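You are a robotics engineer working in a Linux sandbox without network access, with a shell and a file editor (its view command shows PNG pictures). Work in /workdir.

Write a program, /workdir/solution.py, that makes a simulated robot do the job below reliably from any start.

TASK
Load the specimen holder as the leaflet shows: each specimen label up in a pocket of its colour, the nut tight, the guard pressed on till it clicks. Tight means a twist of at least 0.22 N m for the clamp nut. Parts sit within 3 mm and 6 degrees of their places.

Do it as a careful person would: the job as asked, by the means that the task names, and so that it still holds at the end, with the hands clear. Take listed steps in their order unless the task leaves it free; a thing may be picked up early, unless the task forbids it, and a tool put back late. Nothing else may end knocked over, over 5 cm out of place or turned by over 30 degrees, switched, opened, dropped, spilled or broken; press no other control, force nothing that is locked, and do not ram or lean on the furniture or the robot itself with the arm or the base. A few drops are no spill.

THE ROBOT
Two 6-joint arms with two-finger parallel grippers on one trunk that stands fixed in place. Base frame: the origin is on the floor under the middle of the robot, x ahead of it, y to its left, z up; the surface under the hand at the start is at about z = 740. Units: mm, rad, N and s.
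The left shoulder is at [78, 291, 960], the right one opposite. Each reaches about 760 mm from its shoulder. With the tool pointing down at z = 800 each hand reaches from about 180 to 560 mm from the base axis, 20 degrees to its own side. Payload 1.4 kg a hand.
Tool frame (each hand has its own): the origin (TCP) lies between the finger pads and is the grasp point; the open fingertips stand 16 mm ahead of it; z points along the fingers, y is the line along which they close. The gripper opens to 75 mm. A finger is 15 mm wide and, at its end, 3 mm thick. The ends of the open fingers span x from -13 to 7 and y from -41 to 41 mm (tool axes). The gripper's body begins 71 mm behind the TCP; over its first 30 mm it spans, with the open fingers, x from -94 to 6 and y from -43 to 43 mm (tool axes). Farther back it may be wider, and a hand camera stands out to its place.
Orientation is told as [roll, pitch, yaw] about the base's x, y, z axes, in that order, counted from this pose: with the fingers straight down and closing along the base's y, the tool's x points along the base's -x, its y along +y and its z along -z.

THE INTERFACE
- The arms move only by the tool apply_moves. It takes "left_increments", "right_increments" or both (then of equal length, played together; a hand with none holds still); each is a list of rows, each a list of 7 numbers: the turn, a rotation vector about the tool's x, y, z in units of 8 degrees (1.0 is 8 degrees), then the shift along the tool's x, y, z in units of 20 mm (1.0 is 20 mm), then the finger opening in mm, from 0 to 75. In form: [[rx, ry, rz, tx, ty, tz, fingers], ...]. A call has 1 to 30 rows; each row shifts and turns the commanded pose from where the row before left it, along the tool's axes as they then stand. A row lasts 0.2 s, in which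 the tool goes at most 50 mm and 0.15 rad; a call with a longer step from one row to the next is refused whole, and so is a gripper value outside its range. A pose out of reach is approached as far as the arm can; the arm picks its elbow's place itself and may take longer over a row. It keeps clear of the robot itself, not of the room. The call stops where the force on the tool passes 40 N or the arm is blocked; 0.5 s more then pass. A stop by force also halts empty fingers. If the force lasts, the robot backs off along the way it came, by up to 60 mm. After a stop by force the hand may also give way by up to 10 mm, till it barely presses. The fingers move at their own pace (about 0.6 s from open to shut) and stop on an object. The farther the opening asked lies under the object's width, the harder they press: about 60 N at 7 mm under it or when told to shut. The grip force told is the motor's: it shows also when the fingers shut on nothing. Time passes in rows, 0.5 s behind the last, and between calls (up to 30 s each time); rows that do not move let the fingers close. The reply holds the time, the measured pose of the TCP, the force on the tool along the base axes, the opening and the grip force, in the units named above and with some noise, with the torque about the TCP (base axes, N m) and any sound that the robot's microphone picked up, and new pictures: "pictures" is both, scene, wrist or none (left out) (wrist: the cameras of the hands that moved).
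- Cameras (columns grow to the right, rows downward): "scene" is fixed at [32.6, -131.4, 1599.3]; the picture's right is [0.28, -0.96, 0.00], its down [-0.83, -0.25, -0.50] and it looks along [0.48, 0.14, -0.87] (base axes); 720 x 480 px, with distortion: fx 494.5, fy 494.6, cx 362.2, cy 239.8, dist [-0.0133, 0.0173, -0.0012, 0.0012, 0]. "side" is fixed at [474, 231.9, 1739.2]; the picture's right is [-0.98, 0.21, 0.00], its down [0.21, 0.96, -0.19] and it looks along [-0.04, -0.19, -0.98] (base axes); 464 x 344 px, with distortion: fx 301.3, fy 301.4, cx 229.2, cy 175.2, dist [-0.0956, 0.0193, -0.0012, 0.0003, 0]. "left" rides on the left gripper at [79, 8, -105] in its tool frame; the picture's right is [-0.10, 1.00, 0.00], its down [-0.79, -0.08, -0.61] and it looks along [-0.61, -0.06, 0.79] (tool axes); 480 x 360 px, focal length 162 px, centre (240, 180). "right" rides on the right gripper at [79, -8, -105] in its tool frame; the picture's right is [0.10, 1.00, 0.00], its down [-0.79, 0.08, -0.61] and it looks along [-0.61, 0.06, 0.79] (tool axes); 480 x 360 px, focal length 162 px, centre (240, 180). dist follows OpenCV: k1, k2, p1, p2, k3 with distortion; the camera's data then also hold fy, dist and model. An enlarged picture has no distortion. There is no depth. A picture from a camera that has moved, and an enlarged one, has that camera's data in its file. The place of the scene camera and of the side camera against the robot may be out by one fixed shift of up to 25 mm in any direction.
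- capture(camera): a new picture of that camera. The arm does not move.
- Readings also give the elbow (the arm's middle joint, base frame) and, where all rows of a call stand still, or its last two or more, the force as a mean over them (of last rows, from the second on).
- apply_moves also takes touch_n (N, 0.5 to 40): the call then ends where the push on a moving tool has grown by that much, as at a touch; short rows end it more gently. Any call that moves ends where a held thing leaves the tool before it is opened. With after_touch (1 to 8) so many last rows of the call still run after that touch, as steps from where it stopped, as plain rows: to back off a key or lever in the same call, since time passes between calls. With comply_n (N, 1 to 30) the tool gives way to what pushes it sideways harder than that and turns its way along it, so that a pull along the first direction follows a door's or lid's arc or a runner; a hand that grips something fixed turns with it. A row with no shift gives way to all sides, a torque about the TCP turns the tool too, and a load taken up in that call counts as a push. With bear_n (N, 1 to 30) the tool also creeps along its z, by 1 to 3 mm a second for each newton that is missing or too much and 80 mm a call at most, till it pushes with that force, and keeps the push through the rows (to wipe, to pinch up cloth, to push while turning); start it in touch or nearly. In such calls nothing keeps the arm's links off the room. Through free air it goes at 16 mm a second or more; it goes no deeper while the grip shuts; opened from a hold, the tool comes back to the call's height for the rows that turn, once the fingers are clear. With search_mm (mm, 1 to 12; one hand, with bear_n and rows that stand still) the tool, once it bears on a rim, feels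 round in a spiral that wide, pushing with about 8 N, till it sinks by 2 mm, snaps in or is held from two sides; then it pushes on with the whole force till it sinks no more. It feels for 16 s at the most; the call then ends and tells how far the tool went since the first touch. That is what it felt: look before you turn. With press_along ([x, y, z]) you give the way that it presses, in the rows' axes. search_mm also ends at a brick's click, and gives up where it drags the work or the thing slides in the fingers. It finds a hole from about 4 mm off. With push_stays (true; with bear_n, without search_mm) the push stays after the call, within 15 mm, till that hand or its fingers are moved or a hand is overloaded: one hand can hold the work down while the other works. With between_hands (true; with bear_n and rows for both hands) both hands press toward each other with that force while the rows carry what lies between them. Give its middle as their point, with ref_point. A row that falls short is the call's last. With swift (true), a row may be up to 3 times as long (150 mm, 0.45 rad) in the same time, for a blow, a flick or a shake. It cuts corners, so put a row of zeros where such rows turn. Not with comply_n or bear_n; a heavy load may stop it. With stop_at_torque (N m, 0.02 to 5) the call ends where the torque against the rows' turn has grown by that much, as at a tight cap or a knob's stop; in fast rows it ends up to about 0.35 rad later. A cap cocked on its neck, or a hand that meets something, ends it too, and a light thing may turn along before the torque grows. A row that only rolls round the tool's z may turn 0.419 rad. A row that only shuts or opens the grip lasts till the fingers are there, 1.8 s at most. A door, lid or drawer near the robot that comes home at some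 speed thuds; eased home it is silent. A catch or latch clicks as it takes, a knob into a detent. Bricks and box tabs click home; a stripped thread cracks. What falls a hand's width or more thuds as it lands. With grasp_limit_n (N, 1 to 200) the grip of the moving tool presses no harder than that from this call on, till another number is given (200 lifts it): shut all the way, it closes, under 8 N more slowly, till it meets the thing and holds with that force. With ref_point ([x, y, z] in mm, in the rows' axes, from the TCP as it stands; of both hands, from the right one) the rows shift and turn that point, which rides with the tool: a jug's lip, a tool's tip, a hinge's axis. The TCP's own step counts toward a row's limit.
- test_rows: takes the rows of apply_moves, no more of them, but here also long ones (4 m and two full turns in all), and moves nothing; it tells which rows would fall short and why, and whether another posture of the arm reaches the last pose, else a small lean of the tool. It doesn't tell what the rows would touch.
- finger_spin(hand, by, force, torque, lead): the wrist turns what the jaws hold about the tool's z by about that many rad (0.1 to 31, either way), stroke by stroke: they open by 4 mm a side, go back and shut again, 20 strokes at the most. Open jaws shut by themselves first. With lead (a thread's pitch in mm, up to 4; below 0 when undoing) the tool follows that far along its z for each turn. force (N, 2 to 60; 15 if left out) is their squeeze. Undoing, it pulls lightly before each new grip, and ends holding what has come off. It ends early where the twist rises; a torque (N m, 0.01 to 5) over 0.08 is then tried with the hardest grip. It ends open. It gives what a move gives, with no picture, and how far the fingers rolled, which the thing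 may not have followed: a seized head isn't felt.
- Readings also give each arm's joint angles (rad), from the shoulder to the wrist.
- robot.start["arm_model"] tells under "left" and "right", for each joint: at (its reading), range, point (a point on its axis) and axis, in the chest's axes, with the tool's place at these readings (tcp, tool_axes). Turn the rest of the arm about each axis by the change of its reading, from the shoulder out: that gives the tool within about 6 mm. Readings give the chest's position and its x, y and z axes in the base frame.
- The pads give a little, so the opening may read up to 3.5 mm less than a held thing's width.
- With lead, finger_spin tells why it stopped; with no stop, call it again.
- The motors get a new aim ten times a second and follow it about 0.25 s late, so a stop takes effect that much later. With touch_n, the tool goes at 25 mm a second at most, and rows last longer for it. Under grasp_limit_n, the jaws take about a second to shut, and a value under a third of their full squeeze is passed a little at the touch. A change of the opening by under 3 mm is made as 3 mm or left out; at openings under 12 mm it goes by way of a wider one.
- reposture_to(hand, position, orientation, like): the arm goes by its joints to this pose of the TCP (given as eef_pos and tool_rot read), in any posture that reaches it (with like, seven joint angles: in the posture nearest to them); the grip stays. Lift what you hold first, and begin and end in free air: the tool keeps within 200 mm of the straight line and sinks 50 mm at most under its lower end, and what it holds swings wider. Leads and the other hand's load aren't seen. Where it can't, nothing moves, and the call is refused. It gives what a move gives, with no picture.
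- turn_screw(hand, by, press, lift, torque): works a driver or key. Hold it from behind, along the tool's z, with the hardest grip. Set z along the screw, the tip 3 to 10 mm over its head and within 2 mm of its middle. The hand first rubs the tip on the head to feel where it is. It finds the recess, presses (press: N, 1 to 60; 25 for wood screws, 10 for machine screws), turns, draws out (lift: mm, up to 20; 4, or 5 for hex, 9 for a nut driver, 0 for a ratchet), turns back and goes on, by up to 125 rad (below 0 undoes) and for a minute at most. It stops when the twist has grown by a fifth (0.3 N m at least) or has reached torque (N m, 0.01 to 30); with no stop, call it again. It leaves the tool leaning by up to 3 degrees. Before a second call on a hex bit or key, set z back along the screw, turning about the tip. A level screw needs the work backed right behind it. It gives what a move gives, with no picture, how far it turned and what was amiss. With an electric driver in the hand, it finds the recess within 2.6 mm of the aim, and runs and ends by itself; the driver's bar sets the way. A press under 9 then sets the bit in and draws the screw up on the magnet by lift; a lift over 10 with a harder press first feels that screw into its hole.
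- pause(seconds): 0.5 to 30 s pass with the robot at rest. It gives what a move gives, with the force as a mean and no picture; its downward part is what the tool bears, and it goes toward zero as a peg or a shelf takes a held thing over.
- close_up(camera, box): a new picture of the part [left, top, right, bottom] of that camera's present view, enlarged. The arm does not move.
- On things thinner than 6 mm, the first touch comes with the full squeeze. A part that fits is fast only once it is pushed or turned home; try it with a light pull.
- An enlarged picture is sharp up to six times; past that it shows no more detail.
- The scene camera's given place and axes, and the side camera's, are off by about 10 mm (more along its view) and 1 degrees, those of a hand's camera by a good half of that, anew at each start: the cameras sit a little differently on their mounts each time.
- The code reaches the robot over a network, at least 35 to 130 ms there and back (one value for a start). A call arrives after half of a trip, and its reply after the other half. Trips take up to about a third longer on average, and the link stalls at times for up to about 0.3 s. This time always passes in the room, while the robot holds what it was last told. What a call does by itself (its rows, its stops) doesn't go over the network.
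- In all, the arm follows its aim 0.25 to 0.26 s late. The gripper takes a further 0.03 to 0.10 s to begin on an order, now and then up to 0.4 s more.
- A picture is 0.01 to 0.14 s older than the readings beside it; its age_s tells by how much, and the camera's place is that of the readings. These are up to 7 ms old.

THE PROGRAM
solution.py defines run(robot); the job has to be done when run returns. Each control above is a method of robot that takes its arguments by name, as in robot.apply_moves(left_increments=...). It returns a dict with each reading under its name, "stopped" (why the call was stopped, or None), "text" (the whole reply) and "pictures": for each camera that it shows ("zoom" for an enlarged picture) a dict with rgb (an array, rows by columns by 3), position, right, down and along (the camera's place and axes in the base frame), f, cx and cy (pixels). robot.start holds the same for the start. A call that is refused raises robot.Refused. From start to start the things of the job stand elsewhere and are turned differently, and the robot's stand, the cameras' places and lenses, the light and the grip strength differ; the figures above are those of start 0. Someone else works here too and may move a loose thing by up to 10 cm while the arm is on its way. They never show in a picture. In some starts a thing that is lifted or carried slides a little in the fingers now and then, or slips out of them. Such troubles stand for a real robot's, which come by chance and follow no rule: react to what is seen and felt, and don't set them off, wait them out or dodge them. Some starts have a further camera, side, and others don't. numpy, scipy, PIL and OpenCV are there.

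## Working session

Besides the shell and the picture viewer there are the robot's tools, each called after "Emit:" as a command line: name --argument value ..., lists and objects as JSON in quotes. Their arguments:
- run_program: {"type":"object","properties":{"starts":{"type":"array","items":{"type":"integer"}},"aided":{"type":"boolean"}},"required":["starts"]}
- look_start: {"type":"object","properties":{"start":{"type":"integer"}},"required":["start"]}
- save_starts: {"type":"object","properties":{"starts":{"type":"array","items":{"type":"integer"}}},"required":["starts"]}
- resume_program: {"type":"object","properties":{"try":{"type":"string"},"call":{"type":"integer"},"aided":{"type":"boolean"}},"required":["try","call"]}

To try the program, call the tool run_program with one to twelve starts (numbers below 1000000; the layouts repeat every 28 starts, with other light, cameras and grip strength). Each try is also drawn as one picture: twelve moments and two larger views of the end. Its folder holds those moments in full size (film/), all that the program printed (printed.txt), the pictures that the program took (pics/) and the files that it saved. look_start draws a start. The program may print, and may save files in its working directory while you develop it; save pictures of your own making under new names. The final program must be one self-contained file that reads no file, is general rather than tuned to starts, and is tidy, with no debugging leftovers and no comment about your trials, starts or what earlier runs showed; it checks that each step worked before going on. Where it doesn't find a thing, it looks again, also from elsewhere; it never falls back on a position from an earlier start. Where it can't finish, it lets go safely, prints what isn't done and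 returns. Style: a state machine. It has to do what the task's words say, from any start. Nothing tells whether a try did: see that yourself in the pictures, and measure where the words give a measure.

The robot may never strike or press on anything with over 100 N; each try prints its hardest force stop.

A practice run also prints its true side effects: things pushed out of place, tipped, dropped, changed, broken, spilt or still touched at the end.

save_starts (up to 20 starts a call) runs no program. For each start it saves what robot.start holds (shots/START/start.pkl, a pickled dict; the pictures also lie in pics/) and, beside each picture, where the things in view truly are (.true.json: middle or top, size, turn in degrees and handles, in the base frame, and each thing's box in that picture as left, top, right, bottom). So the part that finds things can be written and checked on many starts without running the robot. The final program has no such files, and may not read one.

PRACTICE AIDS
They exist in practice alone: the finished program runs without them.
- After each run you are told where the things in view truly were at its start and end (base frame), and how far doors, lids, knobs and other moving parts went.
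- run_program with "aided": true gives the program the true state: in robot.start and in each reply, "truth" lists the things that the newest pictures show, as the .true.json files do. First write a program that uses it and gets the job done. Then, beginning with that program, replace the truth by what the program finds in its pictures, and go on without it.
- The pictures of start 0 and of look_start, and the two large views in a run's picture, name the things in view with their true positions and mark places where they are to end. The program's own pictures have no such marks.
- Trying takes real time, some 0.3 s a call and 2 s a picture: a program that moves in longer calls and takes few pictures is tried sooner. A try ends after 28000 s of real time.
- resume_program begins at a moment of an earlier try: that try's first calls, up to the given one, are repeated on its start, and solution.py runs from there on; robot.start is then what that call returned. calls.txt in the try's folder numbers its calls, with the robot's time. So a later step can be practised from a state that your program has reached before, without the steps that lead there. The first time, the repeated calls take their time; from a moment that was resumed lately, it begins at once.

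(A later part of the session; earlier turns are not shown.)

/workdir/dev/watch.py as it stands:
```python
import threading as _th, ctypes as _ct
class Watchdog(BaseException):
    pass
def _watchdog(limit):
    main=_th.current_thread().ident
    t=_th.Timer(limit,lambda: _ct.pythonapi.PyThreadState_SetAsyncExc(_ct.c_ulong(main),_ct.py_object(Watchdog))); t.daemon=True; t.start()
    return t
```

```bash
cd /workdir && ls && wc -l src/*.py dev/*.py && cat mk.sh exp.py
```

```text
__pycache__
dev
exp.py
mk.sh
pics
runs
shots
solution.py
src
start0
tools
    95 src/a_geometry.py
    74 src/b_belief.py
   239 src/c_vision.py
   113 src/d_parts.py
   251 src/e_arm.py
   135 src/f_spot.py
   270 src/g_world.py
   201 src/h_plan.py
   160 src/i_hands.py
   225 src/j_job.py
    64 dev/an8.py
    41 dev/an8b.py
    66 dev/devarm.py
    32 dev/fake.py
    11 dev/fric.py
    12 dev/grab.py
   136 dev/hooks.py
    92 dev/kin.py
    25 dev/layouts.py
    48 dev/off.py
    22 dev/plan_eval.py
    17 dev/replay.py
    29 dev/spot_eval.py
     7 dev/watch.py
  2365 total
#!/bin/bash
cd /workdir; cat src/*.py dev/watch.py dev/hooks.py ${1:-exp.py} > solution.py; python -m py_compile solution.py
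def tweak(job):
    job.world.belief.loosen(job.part.place,[.01,.01,.01,2,2,2])
    s=job.seat; s.place,s.hover,s.entry=(0,0,52),36,16
def run(robot): dev_run(robot,resume='/workdir/runs/017_start1/ck0186.pkl',tweak=tweak)
```

```bash
cd /workdir && cat src/j_job.py
```

```text
# ----------------------------------------------------------------------------
# The job, as a state machine: each state is a method that returns the next one
# ----------------------------------------------------------------------------

class Seat:
    """Where a part belongs on its base. It comes in from hover mm above that place and begins to mate entry mm above it."""

    def __init__(self, name, base, place, hover, entry):
        self.name, self.base, self.place, self.hover, self.entry = name, base, place, hover, entry
        self.part = None


def leaflet():
    return [Seat("disc", "plate", (0, 0, 16.5), 35, 10),
            *[Seat(colour, "disc", (*centre, 3), 40, 9) for colour, centre in POCKETS],
            Seat("pressure plate", "disc", (0, 0, 27), 55, 15),
            Seat("nut", "disc", (0, 0, 52), 36, 16),
            Seat("guard", "disc", (0, 0, STUD_TOP), 20, 0)]


class Job:
    def __init__(self, robot):
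        self.world = World(robot)
        self.hands, self.seats = Hands(self.world), leaflet()
        self.seat, self.part, self.move, self.arm, self.source = None, None, None, None, None
        self.troubles, self.searches, self.detours, self.strokes = 0, 0, 0, 0
        self.state = self.survey

    def run(self):
        for _ in range(1500):
            try:
                self.state = self.state()
            except (Trouble, self.world.robot.Refused) as trouble:
                print("Trouble:", trouble)
                self.troubles += 1
                self.state = self.recover if self.troubles < 12 else None
            if self.state is None:
                break
        left = [seat.name for seat in self.seats if seat.part is None]
        print("Not done: " + ", ".join(left) if left else "The holder is loaded.")

    def target(self, seat):
        base = self.world.one(seat.base)
        return base.pose() @ standing(*seat.place, base.pin_yaw)

    def marks(self):
        """The parts by which to aim: the topmost wide ones of the holder, down to the plate."""
        return [seat.part for seat in self.seats[::-1] if seat.part and seat.name not in TINT] + [self.world.one("plate")]

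    def survey(self):
        for arm in self.world.arms.values():
            arm.resync()
        self.hands.scan_from_above()
        for arm in self.world.arms.values():
            self.hands.scan_with(arm)
        return self.search

    def search(self):
        """Looks from one place after another, for as long as a part is missing."""
        hands, arms = self.hands, list(self.world.arms.values())
        looks = [lambda: self.arm and hands.scan_near(self.arm), hands.scan_from_above]
        for how in ((380, 0.0, 0.3), (300, 0.5, 0.0), (300, -0.5, 0.0), (500, 0.0, 0.6), (200, 0.0, -0.2)):
            looks += [lambda arm=arm, how=how: hands.scan_with(arm, *how) for arm in arms]
        looks.insert(4, lambda: hands.scan_from_above(enlarged=True))
        if self.searches == len(looks) or not self.world.missing():
            self.searches = 0
            return self.choose
        self.searches += 1
        looks[self.searches - 1]()
        return self.search

    def choose(self):
        """Picks the leaflet's next step, and the part and the move for it."""
        seats = [seat for seat in self.seats if seat.part is None]
        if not seats:
            return self.finish
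        seats = [seat for seat in seats if seat.name == seats[0].name]
        parts = [part for part in self.world.all(seats[0].name) if part not in [seat.part for seat in self.seats]]
        if not parts or not self.world.one("plate"):
            print("Cannot find:", ", ".join(self.world.missing()))
            return self.finish
        if parts[0].held:
            return self.place if self.troubles % 3 else self.put_back
        self.part = parts[0]
        self.move = Planner(self.world, self.part).plan([self.target(seat) for seat in seats], 6 + 4 * self.detours)
        if self.move.arm is None:
            print(f"The {self.part.name} is out of reach.")
            return self.finish
        self.arm = self.move.arm
        self.seat = min(seats, key=lambda seat: norm((self.target(seat) - self.move.target)[:3, 3]))
        return self.pick

    def pick(self):
        self.part.failed_moves.append(self.move)
        self.hands.reach_for(self.part, self.move)
        self.hands.grasp(self.arm, self.part, self.move.grip)
        self.part.failed_moves.pop()
        self.source = self.part.pose()
        return self.place

    def place(self):
        if not self.move.final:
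            return self.set_down
        return {"nut": self.start_nut, "guard": self.press_guard}.get(self.part.name, self.insert)

    def set_down(self):
        """Puts the part on a free place, from where it can be taken in a better way."""
        target = self.move.target @ self.hands.best_turn(self.part, self.move.target)
        self.hands.bring(self.part, lambda: target, (35, 8), [])
        self.hands.bear_down(self.part, target, 2.0)
        self.hands.let_go(self.part, None)
        self.hands.withdraw(self.arm, self.part)
        self.detours += 1
        return self.choose if self.troubles < 8 and self.detours < 5 else self.finish

    def put_back(self):
        """Chooses a free place for the held part."""
        room, part = Room(self.world), self.part
        places = room.free_places(part.kind.radius, part.pose()[:3, 3], 8) + [self.source[:3, 3]]
        hand, turns = hand_points(part.grip[0] + 10), [standing(0, 0, 0, yaw) for yaw in AZIMUTHS]
        self.move.target = min((pose(position=place) @ turn for place in places for turn in turns),
                               key=lambda T: room.strain(self.arm, T @ inv(part.place.value), hand, 2.0))
        self.move.final = False
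        return self.set_down

    def aim(self, turn):
        self.hands.bring(self.part, lambda: self.target(self.seat) @ turn, (self.seat.hover, self.seat.entry + 4), self.marks())
        return self.target(self.seat) @ turn

    def insert(self):
        hands, part, seat = self.hands, self.part, self.seat
        target = self.aim(hands.best_turn(part, self.target(seat)))
        if part.name == "pressure plate" or hands.bear_down(part, target, 4.0) > 3.5:
            if not hands.feel_in(part, target, seat.entry) or hands.bear_down(part, target, 4.0) > 3.5:
                raise Trouble(f"the {part.name} does not go in")
        hands.let_go(part, self.world.one(seat.base), seat.place)
        hands.withdraw(self.arm, part)
        return self.check

    def check(self):
        part, seat = self.part, self.seat
        if part not in self.hands.observe(self.arm, [self.marks()[0], part]):
            self.world.lose(part)
            raise Trouble(f"the {part.name} is not in its place")
        if norm(part.place.value[:3, 3] - seat.place) > 3.0 or lean_of(part.place.value) > rad(5):
            raise Trouble(f"the {part.name} does not sit right")
        seat.part, self.detours, self.troubles = part, 0, 0
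        return self.choose

    def start_nut(self):
        nut, arm, target = self.part, self.arm, self.target(self.seat)
        self.tilt, self.azimuths = Room(self.world).sweep(arm, target[:3, 3], nut.grip, [self.move.tilt])
        now = heading((target @ inv(nut.place.value))[:3, 1]) - np.pi / 2
        target = self.aim(standing(0, 0, 0, self.azimuths[0] - now))
        if not self.hands.feel_in(nut, target, self.seat.entry) or self.hands.bear_down(nut, target, 3.0) > 4.0:
            raise Trouble("the nut does not go on the stud")
        self.hands.observe(arm, [self.marks()[0], nut])
        return self.turn_nut

    def turn_nut(self):
        nut, arm, disc = self.part, self.arm, self.world.one("disc")
        T, c, az = arm.tool(), nut.pose()[:3, 3], self.azimuths
        path = [arm.solve(within_reach(arm, turned(T, [0, 0, x - az[0]], c), 0), -1.0) for x in az]
        aims = [x + arm.give(q, -3 * UP) for x, q in zip(arm.aims_for(path)[0], path)]
        stop = arm.send(aims + aims[-1:] * 2, stop_at_torque=0.3)
        z = (inv(disc.pose()) @ nut.pose())[2, 3]
        print(f"STROKE {self.strokes} z {c[2] - disc.pose()[2, 3]:.1f}->{z:.1f} turned {np.degrees(wrap(heading(arm.tool()[:3, 1]) - heading(T[:3, 1]) + 2) - 2):.1f} of {np.degrees(az[-1] - az[0]):.0f} F {arm.force()} M {arm.reply[arm.hand + '_wrist_torque']} off {nut.pose()[:2, 3] - disc.pose()[:2, 3]}")
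        self.strokes += 1
        self.hands.let_go(nut, disc, (0, 0, z))
        if stop or self.strokes > 25:
            self.hands.withdraw(arm, nut)
            self.hands.observe(arm, [self.marks()[0], nut])
            print("nut", nut.place.value[:3, 3])
            self.seat.part = nut
            return self.choose
        return self.regrip_nut

    def regrip_nut(self):
        nut, arm = self.part, self.arm
        arm.follow([arm.solve(within_reach(arm, hold_pose(nut.pose()[:3, 3], nut.grip, self.tilt, x), 0), -1.0) for x in self.azimuths[::-1]])
        self.hands.observe(arm, [nut], 25.0, others=self.marks()[:1])
        print("   nut at", nut.place.value[:3, 3], np.degrees(lean_of(nut.place.value)).round(1))
        arm.settle(hold_pose(nut.pose()[:3, 3], nut.grip, self.tilt, self.azimuths[0]), GRASP_POINT, across=2.0, upward=2.5)
        self.hands.grasp(arm, nut, nut.grip)
        arm.load = 0.0
        return self.turn_nut

    def press_guard(self):
        guard, arm = self.part, self.arm
        target = self.aim(self.hands.best_turn(guard, self.target(self.seat)))
        self.hands.feel_in(guard, target, 0.0)
        for force in (4, 8, 14, 20, 28):
            self.hands.bear_down(guard, shifted(target, -8 * UP), force)
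            print(arm.reply["text"][-150:], [k for k in arm.reply if "left" not in k and "right" not in k])
        disc = self.world.one("disc")
        self.hands.let_go(guard, disc, (0, 0, (inv(disc.pose()) @ guard.pose())[2, 3]))
        self.hands.withdraw(arm, guard)
        self.hands.observe(arm, [self.marks()[0], guard])
        print("guard", guard.place.value[:3, 3])
        self.seat.part = guard
        return self.choose

    def recover(self):
        """Takes the push off the hand, finds out whether it still holds its part, and lifts it clear."""
        arm = self.arm
        if arm:
            part = self.hands.held_by(arm)
            if part and arm.opening < part.grip[0] - 5:
                self.world.lose(part)
                part, arm.load = None, 0.0
            arm.relax()
            if not part and arm.jaws == 0:
                arm.grip(self.move.grip[0] + SPARE_OPENING)
            self.hands.lift(arm, float(np.clip(TABLE + 130 - arm.tool()[2, 3], 5, 30)))
        return self.search if self.troubles < 8 else self.finish

    def finish(self):
        if self.part and self.part.held:
            return self.put_back
        self.hands.make_way_for(None)
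        return None


def run(robot):
    Job(robot).run()
```

```bash
cd /workdir && cat src/i_hands.py
```

```text
# ----------------------------------------------------------------------------
# What the hands do
# ----------------------------------------------------------------------------

class Hands:
    def __init__(self, world):
        self.world = world

    def held_by(self, arm):
        return next((part for part in self.world.parts if part.parent is arm), None)

    def travel(self, arm, goal):
        arm.follow(Room(self.world).way(arm, within_reach(arm, goal), self.held_by(arm)))

    def step(self, arm, goal, pace=10.0):
        arm.follow(line(arm, arm.tool(), within_reach(arm, goal, 0.02), pace))

    def lift(self, arm, height):
        self.step(arm, shifted(arm.tool(), height * UP))

    def park(self, arm):
        home = tool_pose(arm.chain.points[0] * [1, 1, 0] + [190, 0, 1000], 0.0, 0.0)
        if norm(arm.tool()[:3, 3] - home[:3, 3]) > 40:
            self.travel(arm, home)

    def make_way_for(self, arm):
        for other in self.world.arms.values():
            if other is not arm:
                self.park(other)

    def middle(self):
        places = [part.pose()[:3, 3] for part in self.world.known()]
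        return np.mean(places, 0) if places else np.array([450.0, 0.0, TABLE])

    def scan_from_above(self, enlarged=False):
        """Searches the pictures of the fixed cameras, with both arms out of the way."""
        self.make_way_for(None)
        for camera in self.world.cameras.values():
            if camera.arm is None:
                self.world.search(self.world.look(camera))
                for offset in ([-60, -170, 0], [60, 170, 0]) if enlarged else ():
                    self.world.search(self.world.look(camera, self.middle() + offset + circle(260, 0)))

    def scan_with(self, arm, reach=300.0, pan=0.0, tilt=0.0):
        """Searches the table with a hand's camera, held high."""
        self.make_way_for(arm)
        foot, camera = arm.chain.points[0] * [1, 1, 0], self.world.cameras[arm.hand]
        bearing = heading(self.middle() - foot)
        self.travel(arm, tool_pose(foot + [reach * np.cos(bearing), reach * np.sin(bearing), 940], bearing + pan, tilt))
        view = self.world.look(camera)
        if not camera.calibrated and not self.held_by(arm):
            camera.calibrated = self.world.calibrate(arm)
        self.world.search(self.world.masked(view))

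    def scan_near(self, arm):
        """Searches round about where the hand is."""
        self.travel(arm, pose(arm.tool()[:3, :3], [*arm.tool()[:2, 3], TABLE + 130]))
        self.world.search(self.world.look(self.world.cameras[arm.hand]))

    def observe(self, arm, parts, margin=12.0, others=()):
        """Takes a picture, enlarged on these parts, and returns which of them and of the others it shows."""
        view = self.world.look(self.world.cameras[arm.hand], np.vstack([part.hull(margin) for part in parts]))
        return [part for part in (*others, *parts) if self.world.measure(view, part)]

    def check_grip(self, arm, width):
        if not width - 5 < arm.opening < width + 3:
            raise Trouble(f"the {arm.hand} fingers stand at {arm.opening:.0f} mm, not at {width:.0f}")

    def reach_for(self, part, move):
        """Brings the open fingers round a part."""
        arm, (width, tips) = move.arm, move.grip
        over = min(high for _, _, high in part.kind.solids if high > tips) - tips + 8

        def goal(lift):
            return shifted(hold_pose(part.pose()[:3, 3], move.grip, move.tilt, move.azimuth), lift * UP)

        self.make_way_for(arm)
        arm.jaws = width + SPARE_OPENING
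        for go, lift, margin in ((self.travel, over + 40, 35.0), (self.step, over, 12.0)):
            go(arm, goal(lift))
            if not self.observe(arm, [part], margin):
                self.world.lose(part)
                raise Trouble(f"the {part.name} is not where it was")
        arm.settle(within_reach(arm, goal(over), 0.02), GRASP_POINT, across=3.0, upward=6.0, turn=0.05)
        self.step(arm, goal(0), 6.0)
        if arm.settle(within_reach(arm, goal(0), 0.02), GRASP_POINT, across=1.5, upward=2.0, turn=0.035)[2] < -6:
            raise Trouble(f"the hand cannot get down to the {part.name}")

    def grasp(self, arm, part, grip):
        def squeezed(T):
            middle = carry(T, [0, 0, grip[1] + 8])
            return shifted(turned(T, swing(T[:3, 2], unit(T[:3, 2] * [1, 0, 1])), middle), [0, -middle[1], 0])

        arm.grip(0)
        self.check_grip(arm, grip[0])
        if part.parent is None:
            self.world.cleared.append(part.hull()[:, :2])
        self.world.attach(part, arm, [0.012, 0.012, 0.03, 0.6, 0.6, 0.6], squeezed)
        part.grip, arm.load = grip, part.kind.weight

    def best_turn(self, part, target):
        """The turn about its own axis with which the held part is best put at the target."""
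        room, hand = Room(self.world), hand_points(part.grip[0] + 10)
        turns = [standing(0, 0, 0, yaw) for yaw in ([0.0, np.pi] if part.kind.period else AZIMUTHS)]
        for slack in (0.0, 4.0):
            strains = [room.strain(part.parent, target @ turn @ inv(part.place.value), hand, slack) for turn in turns]
            if np.isfinite(strains).any():
                return turns[np.argmin(strains)]
        raise Trouble(f"the {part.name} cannot be put there as it is held")

    def bring(self, part, target, heights, marks):
        """Brings the held part over a target, which is given as a function, and aims it by the marks that lie there."""
        arm, seen = part.parent, []

        def goal(lift):
            return shifted(target(), lift * UP) @ inv(part.place.value)

        for go, lift in zip((self.travel, self.step), heights):
            go(arm, goal(lift))
            self.check_grip(arm, part.grip[0])
            seen += self.observe(arm, [*marks[:1], part], others=marks[:0:-1])
            if marks and not set(marks) & set(seen):
                self.world.lose(marks[-1])
                raise Trouble(f"the {marks[0].name} is not where it was")
        if part not in seen:
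            raise Trouble(f"the {part.name} is not held as it should be")
        arm.settle(within_reach(arm, goal(heights[-1]), 0.02), part.place.value[:3, 3], upward=2.5)

    def bear_down(self, part, target, force=0.0, circling=0.0):
        """Leads the held part to the target, round about it if asked, and adds a push. Returns how high the part stays."""
        arm = part.parent
        goal = within_reach(arm, target @ inv(part.place.value), 0.0)
        path = line(arm, arm.tool(), goal, 3.0)
        if circling:
            spiral = np.linspace(0.25, 1, 24)[:, None] * circling * np.tile(circle(1.0, 0.0, count=8), (3, 1))
            path = [arm.solve(within_reach(arm, shifted(goal, offset), 0.0), -1.0) for offset in spiral] + path[-1:]
        aims, _ = arm.aims_for(path)
        push = arm.give(path[-1], -force * UP)
        arm.send(aims + [aims[-1] + share * push for share in ((0.35, 0.7, 1, 1, 1) if force else (1, 1))])
        self.check_grip(arm, part.grip[0])
        return part.pose()[2, 3] - target[2, 3]

    def feel_in(self, part, target, entry):
        """Feels the held part in, with a light push, where it begins to mate: entry above the target."""
        inside = shifted(target, (entry - 6.5) * UP)
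        return any(self.bear_down(part, inside, circling=radius) < 3.5 for radius in (0.0, 2.0, 3.5))

    def let_go(self, part, base, place=None):
        """Opens the fingers. The part is taken to come to rest on the base at that place, or right below where it is."""
        arm = part.parent
        arm.load = 0.0
        arm.relax()
        sigmas = [0.012, 0.012, 0.02, 1.0, 1.0, 1.0] if base else [0.002, 0.002, 0.02, 1.2, 1.2, 0.4]
        self.world.attach(part, base, sigmas, lambda T: standing(*(place or (T[0, 3], T[1, 3], TABLE)), yaw_of(T)))
        arm.grip(part.grip[0] + 14)

    def withdraw(self, arm, part):
        self.lift(arm, part.kind.height - part.grip[1] + 20)
```

```bash
cd /workdir && cat src/a_geometry.py src/b_belief.py src/e_arm.py
```

```text
import time

import cv2
import numpy as np
from scipy.optimize import least_squares, linear_sum_assignment
from scipy.spatial.transform import Rotation

# ----------------------------------------------------------------------------
# Geometry helpers (mm, rad; poses are 4 x 4 matrices)
# ----------------------------------------------------------------------------

UP = np.array([0.0, 0.0, 1.0])
POINTING_DOWN = np.diag([-1.0, 1.0, -1.0])
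rad = np.radians
norm = np.linalg.norm


def rotm(vector):
    return cv2.Rodrigues(np.asarray(vector, float))[0]


def rotv(matrix):
    return Rotation.from_matrix(matrix).as_rotvec()


def pose(rotation=None, position=None):
    T = np.eye(4)
    if rotation is not None:
        T[:3, :3] = rotation
    if position is not None:
        T[:3, 3] = position
    return T


def inv(T):
    return pose(T[:3, :3].T, -T[:3, :3].T @ T[:3, 3])


def carry(T, points):
    return np.asarray(points, float) @ T[:3, :3].T + T[:3, 3]


def shifted(T, offset):
    return pose(T[:3, :3], T[:3, 3] + offset)


def turned(T, vector, about):
    R = rotm(vector)
    return pose(R, about - R @ about) @ T


def standing(x, y, z, yaw=0.0):
    return pose(rotm([0, 0, yaw]), [x, y, z])


def from_axes(axes, position):
    u, _, vt = np.linalg.svd(np.array(axes, float).T)
    return pose(u @ vt, position)


def unit(v):
    return np.asarray(v, float) / max(norm(v), 1e-12)


def wrap(angle, period=2 * np.pi):
    return (angle + period / 2) % period - period / 2


def heading(v):
    return np.arctan2(v[1], v[0])


def yaw_of(T):
    return heading(T[:3, 0])


def lean_of(T):
    return np.arccos(np.clip(T[2, 2], -1, 1))


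def angle_about(axis, a, b):
    return np.arctan2(axis @ np.cross(a, b), a @ b - (a @ axis) * (b @ axis))


def swing(a, b):
    """Rotation vector of the shortest turn from direction a to direction b."""
    c = np.cross(a, b)
    return unit(c) * np.arctan2(norm(c), a @ b)


def between(A, B, s):
    R = A[:3, :3] @ rotm(s * rotv(A[:3, :3].T @ B[:3, :3]))
    return pose(R, (1 - s) * A[:3, 3] + s * B[:3, 3])


# ----------------------------------------------------------------------------
# One Kalman filter holds all that is uncertain: the arms' and cameras' errors and the parts' poses
# ----------------------------------------------------------------------------

def twist(T):
    return np.append(rotv(T[:3, :3]), T[:3, 3])


class Unknown:
    """A pose, or six joint angles, with its place in the filter's covariance."""

    def __init__(self, value, first):
        self.value, self.index = np.array(value, float), np.arange(first, first + 6)

    def stepped(self, step):
        return self.value + step if self.value.ndim == 1 else self.value @ pose(rotm(step[:3]), step[3:])


class Belief:
    def __init__(self):
        self.P, self.unknowns = np.zeros((0, 0)), []

    def add(self, value, sigmas):
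        unknown = Unknown(value, len(self.P))
        self.unknowns.append(unknown)
        self.P = np.pad(self.P, (0, 6))
        self.loosen(unknown, sigmas)
        return unknown

    def loosen(self, unknown, sigmas, keep=1.0):
        """Adds doubt; keep is the share of what was known that still holds."""
        self.P[unknown.index] *= np.reshape(keep, (-1, 1))
        self.P[:, unknown.index] *= keep
        self.P[unknown.index, unknown.index] += np.square(sigmas)

    def redefine(self, unknown, predict, unknowns, sigmas):
        """Makes an unknown what predict gives, with the doubt that goes with that and some more."""
        unknown.value, A = self.linearise(predict, unknowns)
        self.P[unknown.index] = A @ self.P
        self.P[:, unknown.index] = self.P @ A.T
        self.loosen(unknown, sigmas)

    def linearise(self, predict, unknowns):
        """The pose that predict gives, and its Jacobian in that pose's own axes."""
        T = predict()
        back, A = inv(T), np.zeros((6, len(self.P)))
        for unknown in dict.fromkeys(unknowns):
            value = unknown.value
            for column, step in zip(unknown.index, 1e-5 * np.eye(6)):
                unknown.value = unknown.stepped(step)
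                D = back @ predict()
                A[:, column] = np.array([D[2, 1], D[0, 2], D[1, 0], *D[:3, 3]]) / 1e-5
                unknown.value = value
        return T, A

    def doubt(self, predict, unknowns):
        T, A = self.linearise(predict, unknowns)
        return T, A @ self.P @ A.T

    def update(self, predict, unknowns, seen, information, pull=0.0):
        """Takes in a measurement of the predicted pose, given in information form about seen."""
        before, step = [u.value for u in self.unknowns], np.zeros(len(self.P))
        for _ in range(3):
            T, A = self.linearise(lambda: inv(seen) @ predict(), unknowns)
            A = np.kron(np.eye(2), T[:3, :3]) @ A
            gain = self.P @ A.T @ np.linalg.inv(np.eye(6) + information @ A @ self.P @ A.T)
            step = gain @ (pull - information @ (twist(T) - A @ step))
            for unknown, value in zip(self.unknowns, before):
                unknown.value = value
                unknown.value = unknown.stepped(step[unknown.index])
        self.P -= gain @ information @ A @ self.P
        self.P = (self.P + self.P.T) / 2


# ----------------------------------------------------------------------------
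# The arms
# ----------------------------------------------------------------------------

JOINTS = [0, 1, 3, 4, 5, 6]
STIFFNESS = np.array([80.0, 80.0, 80.0, 10.0, 10.0, 10.0]) * 1000      # N mm / rad
FRICTION_LAG = np.array([4.5, 10.0, 17.0, 20.5, 15.0, 13.0]) / 1000    # rad that a joint trails its aim
RIPPLE = np.array([3.0, 4.5, 5.0, 3.0, 2.0, 2.3]) / 1000               # how that varies from place to place
STICK_SLIP = np.array([1.5, 2.8, 5.0, 4.0, 2.0, 2.2]) / 1000
BACKLASH = rad([0.17, 0.07, 0.01, 0.03, 0.14, 0.07])
JOINT_PLAY = rad([0.1, 0.15, 0.15, 0.25, 0.2, 0.2])


class Trouble(Exception):
    """A step did not work out."""


class Chain:
    """Kinematics of one arm: a vertical axis, three parallel ones, and a wrist of two."""

    def __init__(self, start, hand):
        model = start["arm_model"][hand]
        chest = from_axes(start["chest axes"], start["chest position"])
        self.q0, self.limits = np.array(model["at"])[JOINTS], np.array(model["range"])[JOINTS]
        self.points = carry(chest, np.array(model["point"])[JOINTS])
        self.axes = np.array([unit(chest[:3, :3] @ a) for a in np.array(model["axis"])[JOINTS]])
        self.T0 = chest @ from_axes(model["tool_axes"], model["tcp"])
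        along = np.linalg.lstsq(self.axes[4:].T, self.points[5] - self.points[4], rcond=None)[0]
        wrist = self.points[4] + along[0] * self.axes[4]
        self.wrist = carry(inv(self.T0), wrist)
        outward = np.cross(self.axes[1], UP)
        self.heading = heading(outward)
        flat = [complex((p - self.points[0]) @ outward, p[2]) for p in (*self.points[1:4], wrist)]
        self.links = np.diff([0] + flat)
        way = np.sign(np.cross(self.T0[:3, 2], self.axes[1]) @ self.axes[4])
        self.wrist_axis = way * complex(self.axes[4] @ outward, self.axes[4][2])

    def frames(self, q):
        """The tool's pose, and each joint's axis and a point on it."""
        R, p, axes, points = np.eye(3), np.zeros(3), [], []
        for axis, point, angle in zip(self.axes, self.points, q - self.q0):
            axes.append(R @ axis)
            points.append(R @ point + p)
            R = R @ rotm(axis * angle)
            p = points[-1] - R @ point
        return pose(R, p) @ self.T0, np.array(axes), np.array(points)

    def tool(self, q):
        return self.frames(q)[0]

    def jacobian(self, q, point):
        """How a point of the tool turns (rows 0 to 2) and shifts (3 to 5) with the joints."""
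        T, axes, points = self.frames(q)
        return np.vstack([axes.T, np.cross(axes, carry(T, point) - points).T])

    def solve(self, T):
        """Joint angles for a tool pose, elbow up; None if it is too far."""
        wrist = carry(T, self.wrist)
        bearing = heading(wrist - self.points[0])
        outward = np.array([np.cos(bearing), np.sin(bearing), 0.0])
        axis = np.cross(T[:3, 2], [-outward[1], outward[0], 0.0])
        pitch = np.angle(complex(axis @ outward, axis[2]) / self.wrist_axis)
        shoulder, upper, fore, last = self.links
        span = complex((wrist - self.points[0]) @ outward, wrist[2]) - last * np.exp(1j * pitch) - shoulder
        cosine = (abs(span) ** 2 + abs(upper) ** 2 - abs(fore) ** 2) / (2 * abs(span) * abs(upper))
        if abs(cosine) >= 1:
            return None
        elbow = abs(upper) * np.exp(1j * (np.angle(span) + np.arccos(cosine)))
        raised, bent = np.angle(elbow / upper), np.angle((span - elbow) / fore)
        dq = np.array([wrap(bearing - self.heading) * self.axes[0][2], -raised, raised - bent, bent - pitch, 0, 0])
        rest = (rotm(self.axes[0] * dq[0]) @ rotm(self.axes[1] * -pitch)).T @ T[:3, :3] @ self.T0[:3, :3].T
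        dq[4] = angle_about(self.axes[4], self.axes[5], rest @ self.axes[5])
        dq[5] = angle_about(self.axes[5], self.axes[4], rotm(self.axes[4] * dq[4]).T @ rest @ self.axes[4])
        q = self.q0 + dq
        q[5] = wrap(q[5])
        return q

    def margin(self, q):
        """How far the joints are from their limits and the elbow from being stretched."""
        return min((q - self.limits[:, 0]).min(), (self.limits[:, 1] - q).min(), 0.5 * (q[2] - 0.36))


class Arm:
    """One arm. Poses are true ones, as far as the filter knows them; q is what the motors read."""

    def __init__(self, robot, hand, belief):
        self.robot, self.hand, self.belief = robot, hand, belief
        self.chain = Chain(robot.start, hand)
        self.base = belief.add(pose(position=self.chain.points[0]), [0.004, 0.015, 0.004, 12, 5, 3])
        self.offsets = belief.add(np.zeros(6), rad([0.6, 0.8, 0.8, 3.0, 2.5, 1.5]))
        self.play = belief.add(np.zeros(6), JOINT_PLAY)
        self.unknowns = [self.base, self.offsets, self.play]
        self.q, self.slack = self.chain.q0.copy(), np.zeros(6)
        self.lag = np.zeros((6, 3))
        self.lag_doubt = np.array([np.diag([0.003, 0.001 + 0.12 * lag, ripple]) ** 2 for lag, ripple in zip(FRICTION_LAG, RIPPLE)])
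        self.load = 0.0
        self.read(robot.start)
        self.aim, self.side, self.jaws = self.q.copy(), np.zeros(6), 75.0

    def read(self, reply):
        self.reply, self.opening = reply, reply[self.hand + "_opening"]
        self.told = pose(Rotation.from_euler("xyz", reply[self.hand + "_tool_rot"]).as_matrix() @ POINTING_DOWN,
                         reply[self.hand + "_eef_pos"])
        q = np.array(reply[self.hand + "_joint angles"], float)[JOINTS]
        T = self.chain.tool(q)
        miss = np.append(rotv(self.told[:3, :3] @ T[:3, :3].T), self.told[:3, 3] - T[:3, 3])
        weights = np.repeat([2000.0, 10.0], 3)
        J = self.chain.jacobian(q, np.zeros(3)) * weights[:, None]
        q = q + np.linalg.solve(J.T @ J + 2e6 * np.eye(6), J.T @ (weights * miss))
        keep = np.exp(-np.abs(q - self.q) / 0.15)
        self.play.value = self.play.value * keep
        self.belief.loosen(self.play, JOINT_PLAY * np.sqrt(1 - keep ** 2), keep)
        self.slack = np.clip(self.slack + self.q - q, -BACKLASH, BACKLASH)
        self.q = q

    def error(self):
        return self.offsets.value + self.play.value + self.slack

    def footing(self):
        return self.base.value @ pose(position=-self.chain.points[0])

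    def tool(self, q=None):
        return self.footing() @ self.chain.tool((self.q if q is None else q) + self.error())

    def pose(self):
        return self.tool()

    def solve(self, T, margin=0.0):
        """The readings at which the tool is truly at T; None if that is out of reach."""
        q = self.chain.solve(inv(self.footing()) @ T)
        if q is not None and self.chain.margin(q - self.error()) >= margin:
            return q - self.error()
        return None

    def force(self):
        return np.array(self.reply.get(self.hand + "_mean force", self.reply[self.hand + "_ft_force"]), float)

    def resync(self):
        """Makes the robot's commanded pose equal to the measured one."""
        turn = Rotation.from_matrix(self.told[:3, :3] @ POINTING_DOWN).as_euler("xyz")
        self.aim = self.q.copy()
        self.read(self.robot.reposture_to(hand=self.hand, position=self.told[:3, 3].tolist(), orientation=turn.tolist(),
                                          like=list(self.reply[self.hand + "_joint angles"])))

    def send(self, aims, **options):
        """Commands the joints through aims, a row each; returns why the robot stopped, or None."""
        rows, last = [], self.chain.tool(self.aim)
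        for aim in aims:
            D = inv(last) @ self.chain.tool(aim)
            parts = 1 + int(max(norm(D[:3, 3]) / 45, norm(rotv(D[:3, :3])) / 0.135))
            for k in range(1, parts + 1):
                T = self.chain.tool(self.aim + (aim - self.aim) * k / parts)
                D, last = inv(last) @ T, T
                rows.append([*(rotv(D[:3, :3]) / rad(8)).tolist(), *(D[:3, 3] / 20).tolist(), float(self.jaws)])
            self.aim = aim
        for first in range(0, len(rows), 30):
            self.read(self.robot.apply_moves(**{self.hand + "_increments": rows[first:first + 30]}, **options))
            if self.reply["stopped"]:
                self.aim = self.q.copy()
                return self.reply["stopped"]
        return None

    def give(self, q, force):
        """The extra aim that makes the tool exert a force."""
        return self.chain.jacobian(q, np.zeros(3))[3:].T @ force / STIFFNESS

    def lead(self, q):
        """How far the aims must be ahead of the joints, for the friction and the load. The shoulder's friction grows with the reach."""
        lever = self.give(q, UP)
        lead = self.load * lever + self.lag[:, 0] + self.side * (FRICTION_LAG + self.lag[:, 1]) + self.lag[:, 2]
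        lead[1] += (1.3 - 3.9 * self.side[1]) * lever[1] - 0.0035
        return lead

    def aims_for(self, path):
        """Aims with which the joints follow the path, and which of them it moves."""
        aims, last, asked = [], self.q, np.zeros(6, bool)
        keep = np.exp(-norm(path[-1] - self.q) / 0.5)
        self.lag[:, 2] *= keep
        self.lag_doubt *= np.outer([1, 1, keep], [1, 1, keep])
        self.lag_doubt[:, 2, 2] += (1 - keep ** 2) * RIPPLE ** 2
        for q in path:
            moving = np.abs(q - last) > 0.0008
            self.side, last, asked = np.where(moving, np.sign(q - last), self.side), np.where(moving, q, last), asked | moving
            aims.append(np.clip(np.where(asked, q + self.lead(q), self.aim), *(self.chain.limits + [0.01, -0.01]).T))
        return aims, asked

    def follow(self, path):
        """Moves through free air along a path of joint angles, and learns the friction from it."""
        aims, asked = self.aims_for(path)
        easing = [self.aim + share * (aims[0] - self.aim) for share in (0.55, 0.75, 0.9)] if len(path) < 3 else []
        stopped = self.send(easing + aims + aims[-1:] * 3)
        if stopped:
            raise Trouble(f"the {self.hand} arm was stopped: {stopped}")
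        surprise = self.aim - self.q - self.lead(self.q)
        for j in np.flatnonzero(asked):
            h, P = np.array([1.0, self.side[j], 1.0]), self.lag_doubt[j]
            gain = P @ h / max(h @ P @ h + STICK_SLIP[j] ** 2, surprise[j] ** 2 / 4)
            self.lag[j] += gain * surprise[j]
            P -= np.outer(gain, h @ P)

    def joint_path(self, q, start=None, pace=30.0):
        start = self.q if start is None else start
        places = [self.chain.tool(start + (q - start) * s)[:3, 3] for s in np.linspace(0, 1, 5)]
        count = 1 + int(max(norm(np.diff(places, axis=0), axis=1).sum(), 300 * np.abs(q - start).max()) / pace)
        return [start + (q - start) * (k + 1) / count for k in range(count)]

    def miss(self, goal, point):
        T = self.tool()
        return np.append(rotv(goal[:3, :3] @ T[:3, :3].T), carry(goal, point) - carry(T, point))

    def correction(self, goal, point, weights):
        """The step of the fewest joints that brings a tool point to its goal, given that each joint moves in jerks."""
        miss = weights * self.miss(goal, point)
        J = weights[:, None] * self.chain.jacobian(self.q + self.error(), point)
        best, cost = np.zeros(6), miss @ miss
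        for choice in range(1, 64):
            use = (choice >> np.arange(6)) & 1 > 0
            step = np.zeros(6)
            step[use] = np.linalg.solve(J[:, use].T @ J[:, use] + 400 * np.eye(use.sum()), J[:, use].T @ miss)
            jerks = STICK_SLIP * use * np.where(step * self.side < 0, [1, 1, 2.2, 1.6, 1, 1], 1)
            left = np.sum((miss - J @ step) ** 2) + np.sum((J * jerks) ** 2)
            if left < cost and self.chain.margin(self.q + step) > 0:
                best, cost = step, left
        return best

    def settle(self, goal, point, across=0.8, upward=2.0, turn=0.025, rounds=4):
        """Corrects the pose until a tool point is within the given distances of its goal; returns what is left."""
        weights = 1 / np.array([turn, turn, turn, across, across, upward])
        for _ in range(rounds):
            step = self.correction(goal, point, weights)
            miss = weights * self.miss(goal, point)
            if max(norm(miss[:3]), norm(miss[3:5]), abs(miss[5])) < 1 or not step.any():
                break
            self.follow(self.joint_path(self.q + step, pace=15.0))
        return self.miss(goal, point)[3:]

    def relax(self):
        """Takes all push off the tool where it stands."""
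        self.side = np.zeros(6)
        self.send([self.q + self.lead(self.q)] * 2)

    def grip(self, opening, **options):
        self.jaws = float(np.clip(opening, 0, 75))
        self.send([self.aim], **options)


def tool_pose(position, bearing, tilt, roll=0.0):
    """The tool pointing down, then tilted toward the bearing and rolled about its own axis."""
    return pose(rotm([0, 0, bearing]) @ rotm([0, -tilt, 0]) @ POINTING_DOWN @ rotm([0, 0, roll]), position)
```

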